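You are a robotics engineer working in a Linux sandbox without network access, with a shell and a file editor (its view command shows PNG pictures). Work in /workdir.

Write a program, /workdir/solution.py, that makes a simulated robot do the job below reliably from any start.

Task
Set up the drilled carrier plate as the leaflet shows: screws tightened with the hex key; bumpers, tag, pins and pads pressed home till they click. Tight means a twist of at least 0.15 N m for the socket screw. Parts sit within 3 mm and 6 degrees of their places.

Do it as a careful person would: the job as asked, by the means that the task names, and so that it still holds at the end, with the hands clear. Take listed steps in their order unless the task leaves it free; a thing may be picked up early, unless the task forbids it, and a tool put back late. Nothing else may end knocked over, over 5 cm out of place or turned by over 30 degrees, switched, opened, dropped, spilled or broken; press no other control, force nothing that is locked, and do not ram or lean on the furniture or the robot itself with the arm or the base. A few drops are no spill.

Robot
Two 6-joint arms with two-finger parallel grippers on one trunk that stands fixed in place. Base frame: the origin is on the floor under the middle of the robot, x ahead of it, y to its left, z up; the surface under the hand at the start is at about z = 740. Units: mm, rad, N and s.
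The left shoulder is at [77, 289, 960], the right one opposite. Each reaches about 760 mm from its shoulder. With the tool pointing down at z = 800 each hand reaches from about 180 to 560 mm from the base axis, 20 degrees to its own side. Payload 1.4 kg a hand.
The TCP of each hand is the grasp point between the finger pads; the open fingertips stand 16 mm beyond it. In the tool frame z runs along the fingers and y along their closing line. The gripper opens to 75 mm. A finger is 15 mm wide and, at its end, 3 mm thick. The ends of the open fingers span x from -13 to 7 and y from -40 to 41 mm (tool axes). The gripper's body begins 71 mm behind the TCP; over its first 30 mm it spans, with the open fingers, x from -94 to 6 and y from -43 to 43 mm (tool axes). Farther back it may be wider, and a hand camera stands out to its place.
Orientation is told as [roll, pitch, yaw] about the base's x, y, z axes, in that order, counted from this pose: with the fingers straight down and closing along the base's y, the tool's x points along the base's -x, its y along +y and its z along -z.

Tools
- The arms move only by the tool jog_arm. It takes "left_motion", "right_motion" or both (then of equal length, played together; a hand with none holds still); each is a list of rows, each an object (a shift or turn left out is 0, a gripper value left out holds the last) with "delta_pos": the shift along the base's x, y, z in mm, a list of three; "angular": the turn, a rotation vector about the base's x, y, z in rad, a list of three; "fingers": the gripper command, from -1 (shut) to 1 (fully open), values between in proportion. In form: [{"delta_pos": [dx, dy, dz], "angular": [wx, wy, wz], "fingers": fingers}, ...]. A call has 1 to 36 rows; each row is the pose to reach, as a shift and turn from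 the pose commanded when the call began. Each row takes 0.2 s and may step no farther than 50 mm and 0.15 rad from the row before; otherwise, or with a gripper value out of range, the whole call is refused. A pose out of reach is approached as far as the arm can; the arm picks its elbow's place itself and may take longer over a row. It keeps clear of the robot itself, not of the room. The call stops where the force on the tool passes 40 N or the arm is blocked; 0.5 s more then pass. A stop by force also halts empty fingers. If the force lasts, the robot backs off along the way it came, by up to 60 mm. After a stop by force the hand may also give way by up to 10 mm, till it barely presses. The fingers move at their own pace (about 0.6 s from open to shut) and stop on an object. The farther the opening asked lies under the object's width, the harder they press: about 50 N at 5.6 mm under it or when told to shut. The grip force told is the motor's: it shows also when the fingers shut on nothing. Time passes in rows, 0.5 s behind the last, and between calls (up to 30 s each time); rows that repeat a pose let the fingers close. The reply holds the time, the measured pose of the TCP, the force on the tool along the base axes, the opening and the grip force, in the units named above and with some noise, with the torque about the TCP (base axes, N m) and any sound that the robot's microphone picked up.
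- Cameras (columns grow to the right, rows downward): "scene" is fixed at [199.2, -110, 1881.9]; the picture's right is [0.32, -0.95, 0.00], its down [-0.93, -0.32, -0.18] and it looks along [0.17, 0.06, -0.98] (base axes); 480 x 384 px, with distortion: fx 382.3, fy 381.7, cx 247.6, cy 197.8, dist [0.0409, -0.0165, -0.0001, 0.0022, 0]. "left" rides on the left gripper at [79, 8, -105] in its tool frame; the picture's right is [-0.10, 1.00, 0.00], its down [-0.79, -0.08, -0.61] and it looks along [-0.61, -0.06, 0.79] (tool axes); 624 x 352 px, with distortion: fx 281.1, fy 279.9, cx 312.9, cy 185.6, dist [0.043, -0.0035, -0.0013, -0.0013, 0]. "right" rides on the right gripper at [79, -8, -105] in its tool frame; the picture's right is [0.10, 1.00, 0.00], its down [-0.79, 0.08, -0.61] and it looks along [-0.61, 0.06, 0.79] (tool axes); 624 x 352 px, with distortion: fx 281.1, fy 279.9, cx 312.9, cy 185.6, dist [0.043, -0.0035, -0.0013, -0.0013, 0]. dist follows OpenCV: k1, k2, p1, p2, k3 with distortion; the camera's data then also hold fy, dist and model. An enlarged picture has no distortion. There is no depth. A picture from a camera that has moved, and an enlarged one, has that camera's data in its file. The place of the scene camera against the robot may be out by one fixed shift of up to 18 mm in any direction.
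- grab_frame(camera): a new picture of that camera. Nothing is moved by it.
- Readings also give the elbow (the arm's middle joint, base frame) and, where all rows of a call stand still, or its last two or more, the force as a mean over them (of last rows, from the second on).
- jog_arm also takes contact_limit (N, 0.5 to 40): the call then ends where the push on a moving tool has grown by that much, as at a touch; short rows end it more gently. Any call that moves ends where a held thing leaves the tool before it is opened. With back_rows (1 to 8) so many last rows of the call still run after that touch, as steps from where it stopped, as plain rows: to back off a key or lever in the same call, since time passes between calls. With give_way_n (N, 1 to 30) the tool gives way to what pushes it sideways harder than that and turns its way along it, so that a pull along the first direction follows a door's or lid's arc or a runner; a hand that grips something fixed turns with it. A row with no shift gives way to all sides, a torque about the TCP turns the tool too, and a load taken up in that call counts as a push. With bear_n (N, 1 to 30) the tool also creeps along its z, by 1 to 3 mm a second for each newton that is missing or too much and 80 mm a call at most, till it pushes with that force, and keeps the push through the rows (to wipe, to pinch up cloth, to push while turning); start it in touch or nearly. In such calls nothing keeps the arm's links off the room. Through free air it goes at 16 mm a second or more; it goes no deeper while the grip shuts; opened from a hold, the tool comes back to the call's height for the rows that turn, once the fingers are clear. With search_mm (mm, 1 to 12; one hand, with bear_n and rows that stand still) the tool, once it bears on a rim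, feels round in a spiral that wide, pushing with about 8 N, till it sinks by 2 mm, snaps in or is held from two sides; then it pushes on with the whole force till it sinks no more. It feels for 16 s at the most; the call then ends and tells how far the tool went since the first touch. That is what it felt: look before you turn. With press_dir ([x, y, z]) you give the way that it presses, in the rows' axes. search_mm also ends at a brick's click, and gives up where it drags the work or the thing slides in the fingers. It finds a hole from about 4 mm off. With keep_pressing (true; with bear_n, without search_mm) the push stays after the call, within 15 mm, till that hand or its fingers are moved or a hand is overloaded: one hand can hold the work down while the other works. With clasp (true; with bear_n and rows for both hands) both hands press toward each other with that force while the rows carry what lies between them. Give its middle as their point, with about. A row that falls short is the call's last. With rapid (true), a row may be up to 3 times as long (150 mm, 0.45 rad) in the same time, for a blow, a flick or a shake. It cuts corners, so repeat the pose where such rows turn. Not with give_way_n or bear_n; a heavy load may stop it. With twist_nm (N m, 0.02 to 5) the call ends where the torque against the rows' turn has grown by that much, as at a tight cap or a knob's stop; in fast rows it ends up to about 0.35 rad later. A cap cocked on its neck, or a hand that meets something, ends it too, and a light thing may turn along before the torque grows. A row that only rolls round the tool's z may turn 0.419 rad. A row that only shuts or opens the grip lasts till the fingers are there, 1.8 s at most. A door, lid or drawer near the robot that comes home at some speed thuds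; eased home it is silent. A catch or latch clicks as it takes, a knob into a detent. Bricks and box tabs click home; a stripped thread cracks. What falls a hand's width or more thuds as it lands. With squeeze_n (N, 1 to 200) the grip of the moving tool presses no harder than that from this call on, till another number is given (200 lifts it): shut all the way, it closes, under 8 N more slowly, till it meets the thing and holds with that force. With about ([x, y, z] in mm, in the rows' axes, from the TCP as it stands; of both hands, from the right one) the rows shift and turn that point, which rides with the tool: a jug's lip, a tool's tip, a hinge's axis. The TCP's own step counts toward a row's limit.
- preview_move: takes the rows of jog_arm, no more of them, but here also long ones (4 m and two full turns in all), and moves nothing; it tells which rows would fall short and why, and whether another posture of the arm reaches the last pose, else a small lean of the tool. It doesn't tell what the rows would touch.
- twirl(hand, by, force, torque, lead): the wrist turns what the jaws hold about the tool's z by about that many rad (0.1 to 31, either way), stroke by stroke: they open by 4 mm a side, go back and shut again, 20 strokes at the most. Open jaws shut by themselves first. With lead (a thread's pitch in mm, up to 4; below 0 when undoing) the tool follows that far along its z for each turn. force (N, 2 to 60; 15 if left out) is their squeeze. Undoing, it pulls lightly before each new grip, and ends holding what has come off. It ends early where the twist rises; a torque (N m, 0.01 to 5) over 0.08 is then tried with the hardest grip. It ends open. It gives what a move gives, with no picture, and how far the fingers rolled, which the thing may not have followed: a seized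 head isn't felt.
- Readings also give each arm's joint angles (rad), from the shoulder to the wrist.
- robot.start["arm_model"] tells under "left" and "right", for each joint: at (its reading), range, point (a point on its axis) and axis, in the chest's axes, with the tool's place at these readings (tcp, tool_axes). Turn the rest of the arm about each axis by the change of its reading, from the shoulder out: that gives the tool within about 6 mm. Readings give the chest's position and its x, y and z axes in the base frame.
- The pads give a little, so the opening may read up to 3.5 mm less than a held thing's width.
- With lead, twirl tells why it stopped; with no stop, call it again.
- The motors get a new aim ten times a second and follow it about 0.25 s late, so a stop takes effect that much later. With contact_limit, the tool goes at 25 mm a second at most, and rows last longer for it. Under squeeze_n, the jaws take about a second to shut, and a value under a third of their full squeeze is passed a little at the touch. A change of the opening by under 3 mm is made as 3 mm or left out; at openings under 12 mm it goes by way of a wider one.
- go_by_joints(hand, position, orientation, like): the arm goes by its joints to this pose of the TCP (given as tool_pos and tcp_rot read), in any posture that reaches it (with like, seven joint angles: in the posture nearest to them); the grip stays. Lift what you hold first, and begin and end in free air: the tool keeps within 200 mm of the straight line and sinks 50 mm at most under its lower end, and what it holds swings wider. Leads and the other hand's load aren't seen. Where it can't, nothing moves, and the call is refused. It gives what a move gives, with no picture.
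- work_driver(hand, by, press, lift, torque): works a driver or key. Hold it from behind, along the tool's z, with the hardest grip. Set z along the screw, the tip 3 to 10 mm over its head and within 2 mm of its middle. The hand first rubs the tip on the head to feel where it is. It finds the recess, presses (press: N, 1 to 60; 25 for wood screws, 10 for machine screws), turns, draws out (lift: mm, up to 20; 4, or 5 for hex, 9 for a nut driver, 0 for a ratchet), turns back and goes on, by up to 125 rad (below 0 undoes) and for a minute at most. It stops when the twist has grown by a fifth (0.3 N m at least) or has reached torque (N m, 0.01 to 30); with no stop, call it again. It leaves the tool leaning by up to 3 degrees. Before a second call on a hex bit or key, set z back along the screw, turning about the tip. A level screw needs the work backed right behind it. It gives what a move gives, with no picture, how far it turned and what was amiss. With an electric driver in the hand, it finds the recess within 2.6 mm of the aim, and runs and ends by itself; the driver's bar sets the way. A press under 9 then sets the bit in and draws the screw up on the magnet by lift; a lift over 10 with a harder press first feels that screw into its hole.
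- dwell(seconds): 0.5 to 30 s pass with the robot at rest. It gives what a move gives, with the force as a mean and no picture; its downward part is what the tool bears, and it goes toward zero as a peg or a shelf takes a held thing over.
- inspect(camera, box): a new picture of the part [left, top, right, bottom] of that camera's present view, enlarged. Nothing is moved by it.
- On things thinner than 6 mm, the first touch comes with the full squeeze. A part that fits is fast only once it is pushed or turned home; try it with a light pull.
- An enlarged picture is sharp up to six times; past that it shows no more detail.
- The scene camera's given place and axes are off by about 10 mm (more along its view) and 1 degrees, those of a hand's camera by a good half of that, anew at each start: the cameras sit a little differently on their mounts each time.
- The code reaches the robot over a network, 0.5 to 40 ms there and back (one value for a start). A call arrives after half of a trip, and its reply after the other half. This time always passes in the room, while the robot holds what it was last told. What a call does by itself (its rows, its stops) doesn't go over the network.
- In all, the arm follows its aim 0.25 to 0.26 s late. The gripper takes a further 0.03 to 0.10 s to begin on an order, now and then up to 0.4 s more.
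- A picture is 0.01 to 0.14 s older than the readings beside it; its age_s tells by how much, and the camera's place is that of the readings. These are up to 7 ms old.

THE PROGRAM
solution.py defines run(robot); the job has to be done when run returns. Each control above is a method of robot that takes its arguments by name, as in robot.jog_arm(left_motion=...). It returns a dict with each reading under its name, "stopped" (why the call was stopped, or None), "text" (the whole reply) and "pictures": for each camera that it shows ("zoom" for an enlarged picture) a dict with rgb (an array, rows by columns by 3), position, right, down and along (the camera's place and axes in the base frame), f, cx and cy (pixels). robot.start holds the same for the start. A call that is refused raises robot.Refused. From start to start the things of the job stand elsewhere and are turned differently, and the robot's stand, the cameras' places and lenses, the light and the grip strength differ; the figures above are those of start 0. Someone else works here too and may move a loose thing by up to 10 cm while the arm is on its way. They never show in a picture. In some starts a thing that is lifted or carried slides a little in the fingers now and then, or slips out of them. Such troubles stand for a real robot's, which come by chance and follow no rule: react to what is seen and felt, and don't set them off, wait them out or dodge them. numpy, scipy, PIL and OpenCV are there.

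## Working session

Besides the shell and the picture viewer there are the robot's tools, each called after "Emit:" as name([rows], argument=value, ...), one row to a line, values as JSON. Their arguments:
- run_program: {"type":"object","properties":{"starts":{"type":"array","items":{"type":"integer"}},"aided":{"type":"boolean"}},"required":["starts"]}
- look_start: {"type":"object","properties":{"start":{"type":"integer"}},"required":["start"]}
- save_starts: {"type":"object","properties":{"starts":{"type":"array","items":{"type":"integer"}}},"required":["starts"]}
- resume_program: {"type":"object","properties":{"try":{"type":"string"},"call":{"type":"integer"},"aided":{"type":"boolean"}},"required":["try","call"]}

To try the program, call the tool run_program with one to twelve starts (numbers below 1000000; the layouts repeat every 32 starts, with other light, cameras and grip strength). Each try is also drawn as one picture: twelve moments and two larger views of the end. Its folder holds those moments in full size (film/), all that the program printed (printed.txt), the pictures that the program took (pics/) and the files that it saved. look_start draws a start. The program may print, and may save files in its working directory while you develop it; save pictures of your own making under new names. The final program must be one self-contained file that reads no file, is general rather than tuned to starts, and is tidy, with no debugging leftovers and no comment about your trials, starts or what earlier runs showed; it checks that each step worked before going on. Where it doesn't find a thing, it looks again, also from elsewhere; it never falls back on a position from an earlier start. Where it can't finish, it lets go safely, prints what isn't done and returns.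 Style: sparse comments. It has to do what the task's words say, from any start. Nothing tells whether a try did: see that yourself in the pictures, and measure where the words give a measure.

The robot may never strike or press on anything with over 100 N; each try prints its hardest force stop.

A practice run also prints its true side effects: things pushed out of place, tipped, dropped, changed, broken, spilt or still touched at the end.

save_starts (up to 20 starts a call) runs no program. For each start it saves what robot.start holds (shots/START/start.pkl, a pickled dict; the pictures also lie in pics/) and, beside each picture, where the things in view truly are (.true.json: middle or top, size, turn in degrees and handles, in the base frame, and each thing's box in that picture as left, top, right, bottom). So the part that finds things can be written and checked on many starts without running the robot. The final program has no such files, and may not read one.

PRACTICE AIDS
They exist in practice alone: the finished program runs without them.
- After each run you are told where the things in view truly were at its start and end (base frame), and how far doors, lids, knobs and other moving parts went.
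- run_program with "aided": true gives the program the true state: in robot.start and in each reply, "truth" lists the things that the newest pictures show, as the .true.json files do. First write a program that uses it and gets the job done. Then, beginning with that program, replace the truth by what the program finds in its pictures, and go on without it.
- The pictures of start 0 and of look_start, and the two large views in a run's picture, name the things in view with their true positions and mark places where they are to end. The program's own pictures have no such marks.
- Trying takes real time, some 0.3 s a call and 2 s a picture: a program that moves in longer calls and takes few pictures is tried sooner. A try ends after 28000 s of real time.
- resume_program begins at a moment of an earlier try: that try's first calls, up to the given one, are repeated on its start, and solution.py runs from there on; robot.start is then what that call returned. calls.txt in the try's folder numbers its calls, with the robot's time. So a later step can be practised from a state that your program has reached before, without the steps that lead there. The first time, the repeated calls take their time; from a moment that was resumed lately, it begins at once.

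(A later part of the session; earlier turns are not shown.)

```bash
cd /workdir; ls -la . src dev; wc -l src/*
```

```text
.:
total 48
drwxr-xr-x  9 agent agent 4096 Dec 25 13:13 .
drwxr-xr-x 22 root  root  4096 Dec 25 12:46 ..
drwxr-xr-x  4 agent agent 4096 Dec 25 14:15 dev
drwxr-xr-x  2 agent agent 4096 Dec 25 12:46 pics
drwxr-xr-x 48 agent agent 4096 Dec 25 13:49 runs
drwxr-xr-x 34 agent agent 4096 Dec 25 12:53 shots
-rw-r--r--  1 agent agent   87 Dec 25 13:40 solution.py
drwxr-xr-x  2 agent agent 4096 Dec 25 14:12 src
drwxr-xr-x  3 agent agent 4096 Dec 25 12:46 start0
drwxr-xr-x  2 agent agent 4096 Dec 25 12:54 v

dev:
total 254648
drwxr-xr-x 4 agent agent     4096 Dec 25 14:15 .
drwxr-xr-x 9 agent agent     4096 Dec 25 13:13 ..
drwxr-xr-x 2 agent agent     4096 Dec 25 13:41 __pycache__
-rw-r--r-- 1 agent agent     3541 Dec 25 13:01 base.py
-rw-r--r-- 1 agent agent     1840 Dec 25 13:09 cal0.py
-rw-r--r-- 1 agent agent 47706441 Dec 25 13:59 colours.pkl
-rw-r--r-- 1 agent agent 29966980 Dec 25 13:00 ex1.pkl
-rw-r--r-- 1 agent agent 15055327 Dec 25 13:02 ex2_0.pkl
-rw-r--r-- 1 agent agent 10605076 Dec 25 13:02 ex2_3.pkl
-rw-r--r-- 1 agent agent 10604582 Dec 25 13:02 ex2_30.pkl
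-rw-r--r-- 1 agent agent 26418348 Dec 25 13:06 ex3_0.pkl
-rw-r--r-- 1 agent agent    50296 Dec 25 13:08 ex3_1.pkl
-rw-r--r-- 1 agent agent    50296 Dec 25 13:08 ex3_2.pkl
-rw-r--r-- 1 agent agent 21134674 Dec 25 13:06 ex3_30.pkl
-rw-r--r-- 1 agent agent 32967798 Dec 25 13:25 ex4_0.pkl
-rw-r--r-- 1 agent agent 35609574 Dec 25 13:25 ex4_19.pkl
-rw-r--r-- 1 agent agent 29665578 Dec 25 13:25 ex4_6.pkl
-rw-r--r-- 1 agent agent   233724 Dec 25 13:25 ex4r_0.pkl
-rw-r--r-- 1 agent agent   241951 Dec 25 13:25 ex4r_19.pkl
-rw-r--r-- 1 agent agent   220260 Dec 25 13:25 ex4r_6.pkl
-rw-r--r-- 1 agent agent     3455 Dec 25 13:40 ex5.py
-rw-r--r-- 1 agent agent     1126 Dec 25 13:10 fing.py
-rw-r--r-- 1 agent agent      644 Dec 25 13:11 let.py
-rw-r--r-- 1 agent agent     3773 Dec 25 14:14 lib.py
-rw-r--r-- 1 agent agent     1444 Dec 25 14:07 pfit.py
-rw-r--r-- 1 agent agent     5306 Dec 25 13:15 plates.pkl
drwxr-xr-x 2 agent agent     4096 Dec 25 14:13 sv
-rw-r--r-- 1 agent agent    14004 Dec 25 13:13 t1.pkl
-rw-r--r-- 1 agent agent      836 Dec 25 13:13 t1.py
-rw-r--r-- 1 agent agent     1040 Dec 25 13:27 t10.py
-rw-r--r-- 1 agent agent     2368 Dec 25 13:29 t11.pkl
-rw-r--r-- 1 agent agent     3011 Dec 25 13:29 t11.py
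-rw-r--r-- 1 agent agent      958 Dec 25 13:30 t12.py
-rw-r--r-- 1 agent agent      573 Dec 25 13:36 t13.py
-rw-r--r-- 1 agent agent      415 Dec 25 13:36 t14.py
-rw-r--r-- 1 agent agent      297 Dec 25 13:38 t15.py
-rw-r--r-- 1 agent agent     1497 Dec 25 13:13 t2.py
-rw-r--r-- 1 agent agent      741 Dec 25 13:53 t20.py
-rw-r--r-- 1 agent agent      543 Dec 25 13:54 t21.py
-rw-r--r-- 1 agent agent      166 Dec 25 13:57 t22.py
-rw-r--r-- 1 agent agent     1956 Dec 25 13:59 t23.py
-rw-r--r-- 1 agent agent     1439 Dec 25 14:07 t24.py
-rw-r--r-- 1 agent agent      743 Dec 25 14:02 t25.py
-rw-r--r-- 1 agent agent     1593 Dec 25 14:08 t26.py
-rw-r--r-- 1 agent agent     1488 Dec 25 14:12 t27.py
-rw-r--r-- 1 agent agent      575 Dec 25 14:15 t28.py
-rw-r--r-- 1 agent agent     1259 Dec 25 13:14 t3.py
-rw-r--r-- 1 agent agent      713 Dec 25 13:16 t4.py
-rw-r--r-- 1 agent agent     4432 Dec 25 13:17 t5.py
-rw-r--r-- 1 agent agent      364 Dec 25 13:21 t6.py
-rw-r--r-- 1 agent agent      605 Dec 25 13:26 t7.py
-rw-r--r-- 1 agent agent      509 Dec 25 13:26 t8.py
-rw-r--r-- 1 agent agent      722 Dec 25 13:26 t9.py
-rw-r--r-- 1 agent agent      736 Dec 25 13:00 vw.py

src:
total 72
drwxr-xr-x 2 agent agent  4096 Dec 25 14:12 .
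drwxr-xr-x 9 agent agent  4096 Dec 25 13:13 ..
-rw-r--r-- 1 agent agent  2010 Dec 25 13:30 a_geom.py
-rw-r--r-- 1 agent agent 13253 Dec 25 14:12 b_shapes.py
-rw-r--r-- 1 agent agent  9356 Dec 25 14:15 c_vision.py
-rw-r--r-- 1 agent agent 13404 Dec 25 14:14 d_arm.py
-rw-r--r-- 1 agent agent  2963 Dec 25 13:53 e_plate.py
-rw-r--r-- 1 agent agent 10092 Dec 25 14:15 f_world.py
   96 src/a_geom.py
  262 src/b_shapes.py
  181 src/c_vision.py
  282 src/d_arm.py
   65 src/e_plate.py
  181 src/f_world.py
 1067 total
```

```bash
cd /workdir; cat src/a_geom.py src/b_shapes.py
```

```text
"""Sets up the drilled carrier plate: guides, screws, bumpers, tag, pins, posts and pads. Units: mm, rad, N."""
import functools

import cv2
import numpy as np
from scipy.optimize import least_squares
from scipy.spatial import ConvexHull
from scipy.spatial.transform import Rotation

cv2.setNumThreads(1)
norm = np.linalg.norm
EX, EY, EZ = np.eye(3)
DOWN = np.diag([-1.0, 1.0, -1.0])


# ---------------------------------------------------------------- geometry

def unit(v):
    v = np.asarray(v, float)
    return v / np.maximum(norm(v, axis=-1, keepdims=True), 1e-9)


def rot(v):
    return cv2.Rodrigues(np.asarray(v, float))[0]


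def rotvec(R):
    return Rotation.from_matrix(R[:3, :3]).as_rotvec()


def rx(a):
    c, s = np.cos(a), np.sin(a)
    return np.array([[1, 0, 0], [0, c, -s], [0, s, c]])


def ry(a):
    c, s = np.cos(a), np.sin(a)
    return np.array([[c, 0, s], [0, 1, 0], [-s, 0, c]])


def rz(a):
    c, s = np.cos(a), np.sin(a)
    return np.array([[c, -s, 0], [s, c, 0], [0, 0, 1]])


def frame(R=np.eye(3), p=(0, 0, 0)):
    M = np.eye(4)
    M[:3, :3] = R
    M[:3, 3] = p
    return M


def shift(*p):
    return frame(p=p if len(p) == 3 else p[0])


def inv(M):
    return frame(M[:3, :3].T, -M[:3, :3].T @ M[:3, 3])


def apply(M, P):
    return np.asarray(P, float) @ M[:3, :3].T + M[:3, 3]


def twist(x):
    return frame(rot(x[3:]), x[:3])


def untwist(M):
    return np.r_[M[:3, 3], rotvec(M)]


def angle(a, b):
    return float(np.arccos(np.clip(unit(a) @ unit(b), -1, 1)))


def wrap(a):
    return (a + np.pi) % (2 * np.pi) - np.pi


def swing(a, b):
    """The smallest rotation that takes direction a to direction b."""
    axis = np.cross(unit(a), unit(b))
    if norm(axis) < 1e-9:
        axis = np.cross(a, EX if abs(unit(a)[0]) < 0.9 else EY)
    return rot(unit(axis) * angle(a, b))


def heading(v):
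    return float(np.arctan2(v[1], v[0]))


def circle(x, y, r, n):
    a = np.arange(n) * 2 * np.pi / n
    return np.c_[x + r * np.cos(a), y + r * np.sin(a)]


# ---------------------------------------------------------------- shapes

def planes(points):
    eq = ConvexHull(points).equations
    return eq[np.unique(eq.round(3), axis=0, return_index=True)[1]]


def prism(outline, z0, z1):
    return np.array([(x, y, z) for x, y in outline for z in (z0, z1)], float)


def box(x0, x1, y0, y1, z0, z1):
    return prism([(x0, y0), (x1, y0), (x1, y1), (x0, y1)], z0, z1)


class Shape:
    """A rigid thing: convex solids for hiding and collisions, sampled edges for fitting to pictures."""

    def __init__(self):
        self.hulls, self.solids, self.walls = [], [], []
        self.rows = np.zeros((0, 14))

    def add_solid(self, points):
        self.hulls.append(np.asarray(points, float))
        self.solids.append(planes(points))
        corners = np.vstack(self.hulls)
        self.middle = (corners.min(0) + corners.max(0)) / 2
        self.radius = norm(corners - self.middle, axis=1).max()
        return self

    def add_edge(self, P, along, face1, face2, weight=1.0, dark=0):
        one = np.ones((len(P), 1))
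        self.rows = np.vstack([self.rows, np.hstack([P, one * along, one * face1, one * face2, one * weight, one * dark])])

    def add_line(self, a, b, face1, face2, gap=2.0, weight=1.0, dark=0):
        a, b = np.array(a, float), np.array(b, float)
        n = max(1, round(norm(b - a) / gap))
        self.add_edge(a + ((np.arange(n) + 0.5) / n)[:, None] * (b - a), unit(b - a), face1, face2, weight, dark)

    def add_mark(self, outline, z, gap=1.5, weight=1.0, dark=0):
        """A closed outline on an upward face; with dark, its left side is the darker one."""
        for a, b in zip(outline, np.roll(outline, -1, 0)):
            self.add_line((*a, z), (*b, z), EZ, EZ, gap, weight, dark)

    def add_ring(self, x, y, z, r, face1=(0, 1), face2=(0, 1), weight=1.0, dark=0):
        out = np.c_[circle(0, 0, 1, max(14, int(3.5 * r))), np.zeros(max(14, int(3.5 * r)))]
        self.add_edge(r * out + (x, y, z), np.cross(EZ, out), face1[0] * out + face1[1] * EZ,
                      face2[0] * out + face2[1] * EZ, weight, dark)

    def add_block(self, points, gap=2.0):
        self.add_solid(points)
        points, faces = self.hulls[-1], self.solids[-1]
        on = abs(points @ faces[:, :3].T + faces[:, 3]) < 0.05
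        for i in range(len(faces)):
            for j in range(i):
                ends = points[on[:, i] & on[:, j]]
                if len(ends) == 2:
                    self.add_line(*ends, faces[i, :3], faces[j, :3], gap)
        return self

    def add_lathe(self, profile, x=0.0, y=0.0):
        """A turned solid; the profile runs as (radius, z) from bottom to top."""
        pts = np.array([(0, profile[0][1]), *profile, (0, profile[-1][1])], float)
        faces = unit(np.diff(pts, axis=0)[:, ::-1] * (1, -1))
        for i in range(1, len(pts) - 1):
            (r0, z0), (r1, z1) = pts[i], pts[i + 1]
            inner = faces[i - 1, 0] * faces[i, 1] < faces[i - 1, 1] * faces[i, 0]
            self.add_ring(x, y, z0, r0, faces[i - 1], faces[i], 0.4 if inner else 1.0)
            if z1 - z0 > 2.5:
                self.walls.append((x, y, r0, z0, r1, z1))
                self.add_solid(np.vstack([np.c_[circle(x, y, r, 12), np.full(12, z)] for r, z in pts[i:i + 2]]))
        return self

    def edges(self, eye):
        """Edge samples that face the eye: point, direction, outward direction if on the outline, weight, dark side."""
        P, along, f1, f2 = (self.rows[:, i:i + 3] for i in (0, 3, 6, 9))
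        ray = unit(eye - P)
        a, b = (f1 * ray).sum(1) > 0.04, (f2 * ray).sum(1) > 0.04
        crease = a & b & (abs(f1 - f2).sum(1) > 0.01)
        out = [np.c_[P, along, (f1 + f2) * (a ^ b)[:, None], self.rows[:, 12] * np.where(crease, 0.45, 1), self.rows[:, 13]][a | b]]
        for x, y, r0, z0, r1, z1 in self.walls:
            e = eye - (x, y, z0)
            c = (r0 + e[2] * (r1 - r0) / (z1 - z0)) / max(norm(e[:2]), 1e-6)
            if abs(c) < 0.98:
                n = max(2, round((z1 - z0) / 1.7))
                t = ((np.arange(n) + 0.5) / n)[:, None]
                for side in (-1, 1):
                    u = rz(heading(e) + side * np.arccos(c))[:, 0]
                    d = (r1 - r0) * u + (z1 - z0) * EZ
                    out.append(np.c_[(x, y, z0) + r0 * u + t * d, np.tile(np.r_[unit(d), u, 1, 0], (n, 1))])
        return np.vstack(out)

    def hides(self, eye, P, grow):
        """Which points are hidden from the eye by this shape, grown by so much."""
        d = P - eye
        t = np.clip((self.middle - eye) @ d.T / (d * d).sum(1), 0, 1)
        near = np.flatnonzero(norm(eye + t[:, None] * d - self.middle, axis=1) < self.radius + 2 * abs(grow))
        hidden = np.zeros(len(P), bool)
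        if len(near):
            for eq in self.solids:
                slope = d[near] @ eq[:, :3].T
                cross = (grow - eq[:, :3] @ eye - eq[:, 3]) / np.where(abs(slope) < 1e-9, 1e-9, slope)
                enter = np.where(slope < -1e-9, cross, 0).max(1)
                leave = np.where(slope >= -1e-9, cross, 1).min(1)
                hidden[near] |= (enter > 0.12) & (enter < np.minimum(leave, 1))
        return hidden

    def distance(self, P):
        return np.min([(P @ eq[:, :3].T + eq[:, 3]).max(-1) for eq in self.solids], axis=0)

    def skin(self):
        """Patches of the surface: their middles, and their normals scaled by their areas."""
        rng, found = np.random.default_rng(0), []
        hulls = [ConvexHull(points) for points in self.hulls]
        total = sum(hull.area for hull in hulls)
        for hull in hulls:
            for corners, plane in zip(hull.points[hull.simplices], hull.equations):
                area = norm(np.cross(corners[1] - corners[0], corners[2] - corners[0])) / 2
                n = int(12000 * area / total) + 1
                found.append(np.c_[rng.dirichlet((1, 1, 1), n) @ corners, np.tile(plane[:3] * area / n, (n, 1))])
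        found = np.vstack(found)
        found = found[self.distance(found[:, :3] + 1.2 * unit(found[:, 3:])) > 0]
        cells = np.c_[np.floor(found[:, :3] / np.sqrt(total / 110)), np.round(1.2 * unit(found[:, 3:]))]
        patch = np.unique(cells, axis=0, return_inverse=True)[1].ravel()
        size = norm(found[:, 3:], axis=1)
        sums = np.stack([np.bincount(patch, column) for column in (*found[:, :3].T * size, *found[:, 3:].T, size)], 1)
        sums = np.float32(sums[sums[:, 6] > total / 1500])
        return sums[:, :3] / sums[:, 6:], sums[:, 3:6]


LETTERS = (
    "74,79.5 74,82 62,86.3 62,84.3 65,83.3 65,78.2 62,77.1 62,75.1;72.3,80.8 66.5,78.8 66.5,82.7;"
    "74,5.6 62,5.6 62,-.8 62.8,-3.7 65.2,-5 67.2,-4.2 68.2,-2.3 69.3,-3.7 71.2,-4.2 73.2,-3.2 74,-.6;"
    "67.6,-.8 67,-2.3 65.6,-2.9 64.3,-2.5 63.5,-1.2 63.5,3.5 67.6,3.5;"
    "72.6,-.5 72.1,-1.7 70.9,-2.2 69.6,-1.8 69,-.6 69,3.5 72.6,3.5;"
    "73.5,-76.9 72,-75.1 69.9,-74.3 66.7,-74.2 64.5,-74.9 63,-76.3 61.9,-80.1 62.5,-83 65,-85.3 65.6,-83.6 63.5,-81.3 "
    "64,-77.8 66.3,-76.3 69.8,-76.3 71.4,-77 72.6,-79 72.5,-81.6 70.8,-83.4 71.4,-85.2 73.5,-83.1 74.2,-80;"
    "-61.5,85.6 -73.6,85.6 -73.6,80.5 -72.3,77.1 -70.8,75.9 -68.3,75 -65.5,75.1 -62.7,77 -61.5,81;"
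    "-62.9,83.6 -62.9,80.7 -64.2,78 -67.4,77 -70.7,78 -72.1,81 -72.1,83.6;"
    "-60.9,-30.8 -73.9,-30.8 -73.9,-41.1 -72.3,-41.1 -72.3,-32.9 -68,-32.9 -68,-40.2 -66.5,-40.2 -66.5,-32.9 "
    "-62.4,-32.9 -62.4,-40.8 -60.9,-40.8;"
    "-60.8,-75.2 -74,-75.2 -74,-77.5 -69,-77.5 -69,-84.8 -67.3,-84.8 -67.3,-77.5 -62.4,-77.5 -62.4,-85 -60.8,-85")

# The plate's frame: the middle of its top, x away from the red stripe, y to the left.
HOLES = {'A': (48, 80, 6.8), 'B': (48, 0, 6.8), 'C': (48, -80, 6.8), 'D': (-48, 80, 6.8), 'E': (-48, -36, 6.8),
         'F': (-48, -80, 6.8), 'thin': (4, 40, 5.8), 'thick': (4, -40, 7.8), 'tag': (-52, 26, 4.8),
         'left': (0, 129, 4.9), 'right': (0, -129, 4.9)}
STUDS = [(x, y) for x in (70.2, -70.2) for y in (134.3, -134.3)]
DOWELS = [(x, y) for x in (17.1, -17.1) for y in (136.4, -136.4)]
STRIPE = np.array([(-78, -100), (-78, 100), (-86, 100), (-86, -100)], float)
PLATE_HEIGHT = 28.0


def make_plate():
    plate = Shape().add_solid(box(-88, 88, -152, 152, -PLATE_HEIGHT, 0))
    rim = box(-87.5, 87.5, -151.5, 151.5, 0, 0)[::2]
    for a, b in zip(rim, np.roll(rim, -1, 0)):
        plate.add_line(a, b, EZ, EZ, 5, 0.4)
    plate.add_mark(STRIPE, 0, 3, dark=1)
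    for outline in LETTERS.split(';'):
        plate.add_mark(np.array([p.split(',') for p in outline.split()], float), 0, 2.2, dark=1)
    for x, y, r in HOLES.values():
        plate.add_ring(x, y, 0, r, weight=0.6)
    return plate


PLATE = make_plate()


def make_part(profile, *rings):
    part = Shape().add_lathe(profile)
    for z, r, weight, dark in rings:
        part.add_ring(0, 0, z, r, weight=weight, dark=dark)
    return part


def make_post(h):
    return make_part([(5, 0), (5.9, 1), (5.9, 14.5), (10, 14.5), (10, h - 9), (9, h - 8), (4, h - 8), (3.9, h)])


def make_pin(stub, body, nose):
    return make_part([(stub - 1, 0), (stub, 1.2), (stub, 14.5), (body, 14.5), (body, 54), (body - 1, 55), (nose, 55),
                      (nose, 80), (0.47 * nose, 90)])


def make_guide():
    guide = Shape().add_block([(x, y, z) for y in (-24.8, 24.8) for x, z in ((-21, 0), (21, 0), (21, 17.7), (-9, 17.7), (-21, 5))])
    for x, y, r in ((6, 0, 4.5), (13, 17, 3.2), (13, -17, 3.2)):
        guide.add_ring(x, y, 17.2, r, dark=1)
        guide.add_ring(x, y, 18, r + 0.9, weight=0.4)
    return guide


@functools.lru_cache(200)
def make_hand(width):
    """The gripper in its tool frame at this opening; its edges are the fingers' outline as the hand camera sees it."""
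    hand = Shape()
    for side in (1, -1):
        def at(*points):
            return [(x, side * (y + width / 2), z) for x, y, z in points]
        for a, b, gap in (((5.5, 3.35, 13), (6.6, 7.8, -13.75), 1), ((6.6, 7.8, -13.75), (5.1, 20.75, -40), 2),
                          ((5, 1.2, 16.5), (5, 2.2, 16.5), 0.15)):
            hand.add_line(*at(a, b), EX, EX, gap, dark=-side)
        for a, b, gap in (((-6.2, 0, 15), (4.7, 0.15, 16), 1), ((-31, 0.3, -15), (-6.2, 0, 15), 2)):
            hand.add_line(*at(a, b), -side * EY, -side * EY, gap, dark=-side)
        knee = [(7, 0, -14), (7, 8, -14), (-32, 0, -14), (-32, 8, -14)]
        hand.add_solid(at((6, 0, 16), (6, 3, 16), (-6.5, 0, 16), (-6.5, 3, 16), *knee))
        hand.add_solid(at(*knee, (7, 0, -62), (7, 31, -55), (7, 31, -71), (7, 0, -71), (-92, 0, -71), (-92, 31, -71),
                          (-88, 0, -48), (-88, 24, -48)))
    hand.add_solid(box(-96, 8, -45, 45, -101, -62))
    hand.add_solid(prism(circle(-44, 0, 42, 10), -215, -101))
    hand.add_solid(box(0, 106, -24, 24, -140, -103))
    return hand


def make_rack():
    rack = Shape().add_block(box(-78, 78, -80, 80, 0, 20), 4)
    for x, y, r in RACK_HOLES:
        rack.add_ring(x, y, 20, r, dark=1)
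    return rack


def make_block():
    block = Shape().add_block(box(-34.5, 34.5, -44.5, 44.5, 0, 39))
    block.add_ring(0, 0, 39.5, 5, dark=1)
    return block


def make_key():
    return make_part([(3.2, 0), (3.2, KEY_LENGTH - 18)]).add_block(box(-8, 8, -34.7, 34.7, KEY_LENGTH - 18, KEY_LENGTH))


class Kind:
    """A sort of thing. Rests are the tilts in which it can lie; stub is how deep it can stand in a hole."""

    def __init__(self, name, colour, count, shape, rests=(0,), stub=0, round=True):
        self.name, self.colour, self.count, self.shape = name, colour, count, shape
        self.rests, self.stub, self.round = np.radians(rests), stub, round
        self.corners = np.vstack(shape.hulls)
        self.height = self.corners[:, 2].max()


RACK_HOLES = [(x, y, r) for x, r in ((-52.3, 4.5), (0, 7), (52.3, 6.8)) for y in (-54.2, 0, 54.2)]
KEY_LENGTH = 98.0
LEAFLET = Kind('leaflet', 'pale', 1, Shape().add_block([(x, y, z) for y in (-212, 212) for x, z in ((-90, 0), (90, 0), (48, 258))], 8), round=False)
TRAY = Kind('tray', 'pale', 1, Shape().add_block(box(-70.7, 70.7, -120.5, 120.5, 0, 9), 5), round=False)
RACK = Kind('rack', 'blue', 1, make_rack(), round=False)
BLOCK = Kind('key block', 'black', 1, make_block(), round=False)
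KEY = Kind('hex key', 'red', 1, make_key(), (0, 86), 32, round=False)
GUIDE = Kind('end guide', 'orange', 2, make_guide(), (0, 90, 180), round=False)
SCREW = Kind('screw', 'black', 2, make_part([(3.2, 0), (3.9, 0.8), (3.9, 25), (6.5, 25), (6.5, 32.2), (5.8, 33)]), (83, 180))
TAG = Kind('tag', 'brass', 1, make_part([(3, 0), (4, 1), (4, 10), (14, 10), (14, 21), (12, 23)], (23, 8, 1, 1), (23, 6, 1, -1)),
           (0, 42, 90, 180), 10)
BUMPER = Kind('bumper', 'black', 4, make_part([(14, 0), (14, 18)], (18, 6.2, 0.5, 0), (17, 5.1, 0.7, 1)), (0, 90))
THIN_PIN = Kind('thin pin', 'steel', 1, make_pin(5, 10, 6), (0, 90), 13)
THICK_PIN = Kind('thick pin', 'steel', 1, make_pin(7, 12, 8), (0, 90), 13)
SHORT_POST = Kind('gold post', 'brass', 2, make_post(53), (0, 90), 13)
TALL_POST = Kind('black post', 'black', 2, make_post(73), (0, 90), 13)
PAD = Kind('pad', 'green', 4, make_part([(12, 0), (12, 13.5), (11, 14.5)]), (0, 90))
PARTS = (GUIDE, SCREW, TAG, BUMPER, THIN_PIN, THICK_PIN, SHORT_POST, TALL_POST, PAD)
```

```bash
cd /workdir; cat src/c_vision.py src/e_plate.py
```

```text
# ---------------------------------------------------------------- pictures and model fitting

def ramp(x, zero, one):
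    return np.clip((x - zero) / (one - zero), 0, 1)


def make_colours():
    """How well each tone fits each colour. A tone is log red/green, log blue/green and log green, counted from the bench's."""
    u, v, light = (np.indices(TONE_COUNT).reshape(3, -1).T * TONE_STEP + TONE_LOW).T
    grey = ramp(v - u, 0.15, 0.4) * ramp(u, -0.7, -0.58) * ramp(v, 0, 0.1)
    return {'wood': ramp(np.hypot(u, v), 0.22, 0.12) * ramp(light, -1.1, -0.8),
            'green': ramp(-u - 1.5 * np.maximum(v, 0), 0.35, 0.7),
            'blue': ramp(v, 0.5, 0.62) * ramp(u, -0.5, -0.62),
            'red': ramp(u, 0.5, 0.75) * ramp(v, -0.25, -0.1),
            'orange': ramp(u, 0.16, 0.27) * ramp(v, -0.1, -0.26),
            'brass': ramp(v, -0.22, -0.42) * ramp(abs(u + 0.05), 0.37, 0.27),
            'black': ramp(light - 0.5 * (v - u), -0.7, -1.0) * ramp(abs(u + 0.15), 0.55, 0.4) * ramp(v, -0.3, -0.15),
            'steel': grey * ramp(light, -1.0, -0.75) * (1 - 0.55 * ramp(light, 0.25, 0.45)),
            'pale': grey * ramp(light, -0.7, -0.4)}


TONE_LOW, TONE_STEP, TONE_COUNT = np.float32([-1.2, -0.9, -2.0]), np.float32([0.05, 0.05, 0.085]), (44, 40, 34)
COLOURS = make_colours()


def tones(rgb, wood):
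    mix = np.float32([[1, -1, 0], [0, -1, 1], [0, 1, 0]])
    cells = cv2.transform(cv2.log(rgb + 3), np.c_[mix, -mix @ wood - TONE_LOW] / TONE_STEP[:, None]) + 0.5
    u, v, light = (np.uint16(cells[..., i].clip(0, count - 1)) for i, count in enumerate(TONE_COUNT))
    return (u * TONE_COUNT[1] + v) * TONE_COUNT[2] + light


def find_wood(views):
    """The log colour of the bench in one camera's pictures."""
    logs = np.log(np.vstack([view.blurred(1)[::5, ::5].reshape(-1, 3) for view in views]) + 3)
    wood = np.array([0.15, 0, -0.27])
    for _ in range(2):
        off = logs - wood
        wood = np.median(logs[norm(off - off[:, 1:2], axis=1) < 0.13], axis=0)
    return np.float32(wood)


class View:
    """One picture, freed of distortion; camera axes are right, down, along."""

    def __init__(self, pic):
        self.rgb = np.ascontiguousarray(pic['rgb'])
        self.size = np.array(self.rgb.shape[1::-1])
        K = np.array([[pic['f'], 0, pic['cx'] - 0.5], [0, pic.get('fy', pic['f']), pic['cy'] - 0.5], [0, 0, 1]])
        self.lens = K, np.array(pic.get('dist', np.zeros(5)), float)
        if self.lens[1].any():
            K = cv2.getOptimalNewCameraMatrix(*self.lens, self.size, 0)[0]
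            where = cv2.initUndistortRectifyMap(*self.lens, None, K, self.size, cv2.CV_32FC2)
            self.rgb = cv2.remap(self.rgb, *where, cv2.INTER_CUBIC, borderMode=cv2.BORDER_REPLICATE)
        self.f, self.c = np.diag(K)[:2], K[:2, 2]
        self.told = frame(Rotation.from_matrix(np.c_[pic['right'], pic['down'], pic['along']]).as_matrix(), pic['position'])

    @functools.lru_cache(7)
    def blurred(self, step):
        return cv2.GaussianBlur(self.rgb.astype(np.float32), (0, 0), 0.6 * step)

    def tones(self):
        return tones(self.blurred(1), self.arm.wood)

    def project(self, P):
        return P[..., :2] / np.maximum(P[..., 2:], 1) * self.f + self.c

    def rays(self, uv):
        x = (np.asarray(uv, float) - self.c) / self.f
        return np.concatenate([x, np.ones_like(x[..., :1])], -1)

    def on_level(self, uv, z):
        d = self.rays(uv) @ self.pose[:3, :3].T
        return self.pose[:3, 3] + d * ((z - self.pose[2, 3]) / np.minimum(d[..., 2], -0.05))[..., None]

    def outline(self, shape, M, margin=0):
        """Which pixels the shape covers."""
        mask = np.zeros(self.size[::-1], np.uint8)
        for hull in shape.hulls:
            P = apply(inv(self.pose) @ M, hull)
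            near, far = P[P[:, 2] <= 12], P[P[:, 2] > 12]
            if len(far):
                cuts = near[:, None] + (far - near[:, None]) * ((12 - near[:, None, 2:]) / (far[:, 2:] - near[:, None, 2:]))
                uv = self.project(np.vstack([far, cuts.reshape(-1, 3)]))
                cv2.fillConvexPoly(mask, cv2.convexHull(np.int32(uv * 4)), 1, shift=2)
        grow = int(min(40, margin * self.f[0] / max(norm(apply(M, shape.middle) - self.pose[:3, 3]), 60) + 0.5))
        return cv2.dilate(mask, np.ones((2 * grow + 1,) * 2, np.uint8)) > 0

    def inside(self, uv, margin=0):
        return ((uv >= margin) & (uv <= self.size - 1 - margin)).all(-1)

    def sample(self, uv, step=1):
        flat = uv.reshape(len(uv), -1, 2).astype(np.float32)
        got = cv2.remap(self.blurred(step), flat, None, cv2.INTER_LINEAR, borderMode=cv2.BORDER_REPLICATE)
        return got.reshape(*uv.shape[:-1], 3)


def visible_edges(shape, M, view, C, blockers):
    """Edge samples of the shape at M that the camera at C can see; blockers are (shape, pose, margin)."""
    rows = shape.edges(apply(inv(M), C[:3, 3]))
    P = apply(inv(C) @ M, rows[:, :3])
    rows = rows[(P[:, 2] > 20) & view.inside(view.project(P), 4)]
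    for other, N, grow in [(shape, M, -0.35), *blockers]:
        if len(rows):
            rows = rows[~other.hides(apply(inv(N), C[:3, 3]), apply(inv(N) @ M, rows[:, :3]), grow)]
    return rows


def find_edges(rows, M, view, C, pivot, spread):
    """For each sample: the strongest picture edges across it, and how its image moves with a twist about the pivot."""
    W = inv(C) @ M
    P = apply(W, rows[:, :3])
    uv = view.project(P)
    along = view.project(P + 0.05 * rows[:, 3:6] @ W[:3, :3].T) - uv
    across = unit(along)[:, ::-1] * (1, -1)
    slope = np.stack([((view.project(P + 0.05 * e) - uv) * across).sum(1) / 0.05 for e in (inv(C) @ pivot)[:3, :3].T], 1)
    J = np.c_[slope, np.cross(apply(inv(pivot) @ M, rows[:, :3]), slope)]
    scale = view.f[0] / P[:, 2]
    reach = np.clip(2.5 * np.percentile(np.sqrt(((J @ spread) * J).sum(1)), 80), 3, 90)
    step = 1 if reach < 17 else 2 if reach < 40 else 4
    s = np.arange(-int(reach / step) - 3, int(reach / step) + 4) * step
    side = np.array([-1, 0, 1]) * np.clip(0.45 * np.median(scale), step, 3 * step)
    grid = uv[:, None, None] + s[:, None, None] * across[:, None, None] + side[:, None] * unit(along)[:, None, None]
    line = view.sample(grid, step).mean(2)
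    change = line[:, 2:] - line[:, :-2]
    g = norm(change, axis=2) / np.sqrt(3)
    g = np.where(rows[:, 10:11] * change.sum(2) > 0, 0, g)
    a, b, c = g[:, :-2], g[:, 1:-1], g[:, 2:]
    where = s[2:-2] + step * np.clip(0.5 * (a - c) / np.minimum(a - 2 * b + c, -1e-6), -0.5, 0.5)
    strength = np.where((b > a) & (b >= c), b * b / (b * b + 30), 0)
    best = np.argsort(-strength, axis=1)[:, :5]
    blur = np.hypot(0.45 * step, 0.17 * scale)
    return J, np.take_along_axis(where, best, 1), np.take_along_axis(strength, best, 1), rows[:, 9], blur


class Fit:
    def __init__(self, pose, cov, score, count):
        self.pose, self.cov, self.score, self.count = pose, cov, score, count


def fit(shape, M, shots, sigma, pivot=None, blockers=(), search=True):
    """Fit the pose M to the shots, a list of (view, camera pose); sigma is its doubt as a twist in the pivot frame."""
    pivot = M if pivot is None else pivot
    prior = np.diag(np.square(sigma)) if np.ndim(sigma) == 1 else sigma
    firm = np.linalg.inv(prior)
    rng = np.random.default_rng(0)
    x, spread = np.zeros(6), prior
    for stage in range(0 if search else 1, 3):
        now = pivot @ twist(x) @ inv(pivot) @ M
        found = [find_edges(rows, now, view, C, pivot @ shift(x[:3]), spread) for view, C in shots
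                 for rows in [visible_edges(shape, now, view, C, blockers)] if len(rows) > 3]
        if not found:
            return Fit(M, prior, 0.0, 0)
        J, where, strength, weight, blur = (np.concatenate(a) for a in zip(*found))
        dx = np.zeros(6)
        if stage == 0:
            k = rng.permutation(len(J))[:260]
            for _ in range(6):
                tries = dx + rng.standard_normal((200, 6)) @ np.linalg.cholesky(spread).T
                tries[0] = dx
                width = np.hypot(blur[k], 0.3 * np.sqrt(((J[k] @ spread) * J[k]).sum(1)))
                miss = ((tries @ J[k].T)[:, :, None] - where[k]).astype(np.float32) / width[:, None].astype(np.float32)
                gain = (np.maximum(1 - miss * miss / 5, 0) ** 2 * strength[k].astype(np.float32)).max(2) @ weight[k]
                cost = 0.5 * ((tries @ firm) * tries).sum(1) - 60 * gain / max(weight[k].sum(), 40)
                elite = tries[np.argsort(cost)[:16]]
                dx = elite[:6].mean(0)
                spread = 0.8 * np.cov(elite.T) + 0.1 * spread
        for widen in (2.5, 1.8, 1.3, 1, 1) if stage < 2 else (1.3, 1, 1):
            miss = where - (J @ dx)[:, None]
            like = strength * np.exp(-0.5 * (miss / (1.6 * widen * blur[:, None])) ** 2)
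            pick = like.argmax(1)[:, None]
            miss, like = np.take_along_axis(miss, pick, 1)[:, 0], np.take_along_axis(like, pick, 1)[:, 0]
            w = 0.3 * weight * like / blur ** 2
            cov = np.linalg.inv((J.T * w) @ J + firm)
            dx = dx + cov @ ((J.T * w) @ miss - firm @ (x + dx))
        x = np.r_[x[:3] + dx[:3], rotvec(rot(dx[3:]) @ rot(x[3:]))]
        spread = 4 * cov
    return Fit(pivot @ twist(x) @ inv(pivot) @ M, cov, float(like @ weight / weight.sum()), len(J))


# ---------------------------------------------------------------- finding the plate

TABLE = 740.0
PLATE_TOP = TABLE + PLATE_HEIGHT


def level(M, z):
    return frame(rz(heading(M[:3, 0])), (M[0, 3], M[1, 3], z))


def plate_pivot(view, plate):
    """The middle of the part of the plate that the view shows."""
    rows = visible_edges(PLATE, plate, view, view.pose, [(view.hand, view.tool, 2)])
    return shift(rows[:, :3].mean(0)) if len(rows) > 120 else None


def fit_plate(view, plate, doubts, blockers=()):
    found = None
    for mm, rad in doubts:
        pivot = plate_pivot(view, plate)
        if pivot is None:
            return None
        found = fit(PLATE, plate, [(view, view.pose)], [mm] * 3 + [rad] * 3, plate @ pivot, [(view.hand, view.tool, 2), *blockers])
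        found.view, found.pivot, plate = view, pivot, found.pose
    return found if found.score > 0.5 and found.count > 120 else None


def find_plate(views):
    """Look for the red stripe, and fit the plate beside it."""
    guesses = []
    for view in views:
        r, g, b = view.blurred(1).transpose(2, 0, 1) + 3
        _, labels, stats, _ = cv2.connectedComponentsWithStats(np.uint8((g < 0.55 * r) & (b < 0.55 * r) & (b > 0.65 * g) & (r > 25)))
        for i in np.flatnonzero(stats[:, 4] > 60)[1:]:
            P = view.on_level(np.argwhere(labels == i)[:, ::-1], PLATE_TOP)
            middle, size, turn = cv2.minAreaRect(np.float32(P[:, :2]))
            if 120 < max(size) < 270 and min(size) < 22:
                doubt = abs(max(size) - 200) + norm(view.pose[:2, 3] - middle) / 10
                guesses.append((doubt, view, middle, np.radians(turn + 90 * (size[0] > size[1]))))
    fits = [fit_plate(view, frame(rz(yaw + flip), (*middle, PLATE_TOP)) @ shift(82, 0, 0), ((12, 0.045), (4, 0.02)))
            for _, view, middle, yaw in sorted(guesses, key=lambda guess: guess[0])[:4] for flip in (0, np.pi)]
    return max(filter(None, fits), key=lambda found: found.score * min(found.count, 500), default=None)


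def learn_arms(arms, views):
    """Calibrate the arms on all views that show the plate, and return the plate's pose."""
    plate = None
    for arm in arms:
        own = [view for view in views if view.arm is arm]
        first = find_plate(own)
        if first is None:
            raise Trouble(f'the {arm.name} camera does not find the plate')
        arm.add_sighting(first.view, first, first.pivot)
        plate = calibrate(arms, level(first.pose, PLATE_TOP) if plate is None else plate)
        for view in sorted(own, key=lambda view: norm(view.joints - first.view.joints))[1:]:
            arm.place(view)
            found = fit_plate(view, plate, ((7, 0.025), (2, 0.01)))
            if found:
                arm.add_sighting(view, found, found.pivot)
                plate = calibrate([arm], plate, fixed=arm is not arms[0])
    plate = calibrate(arms, plate)
    for view in views:
        view.arm.place(view)
    return plate
```

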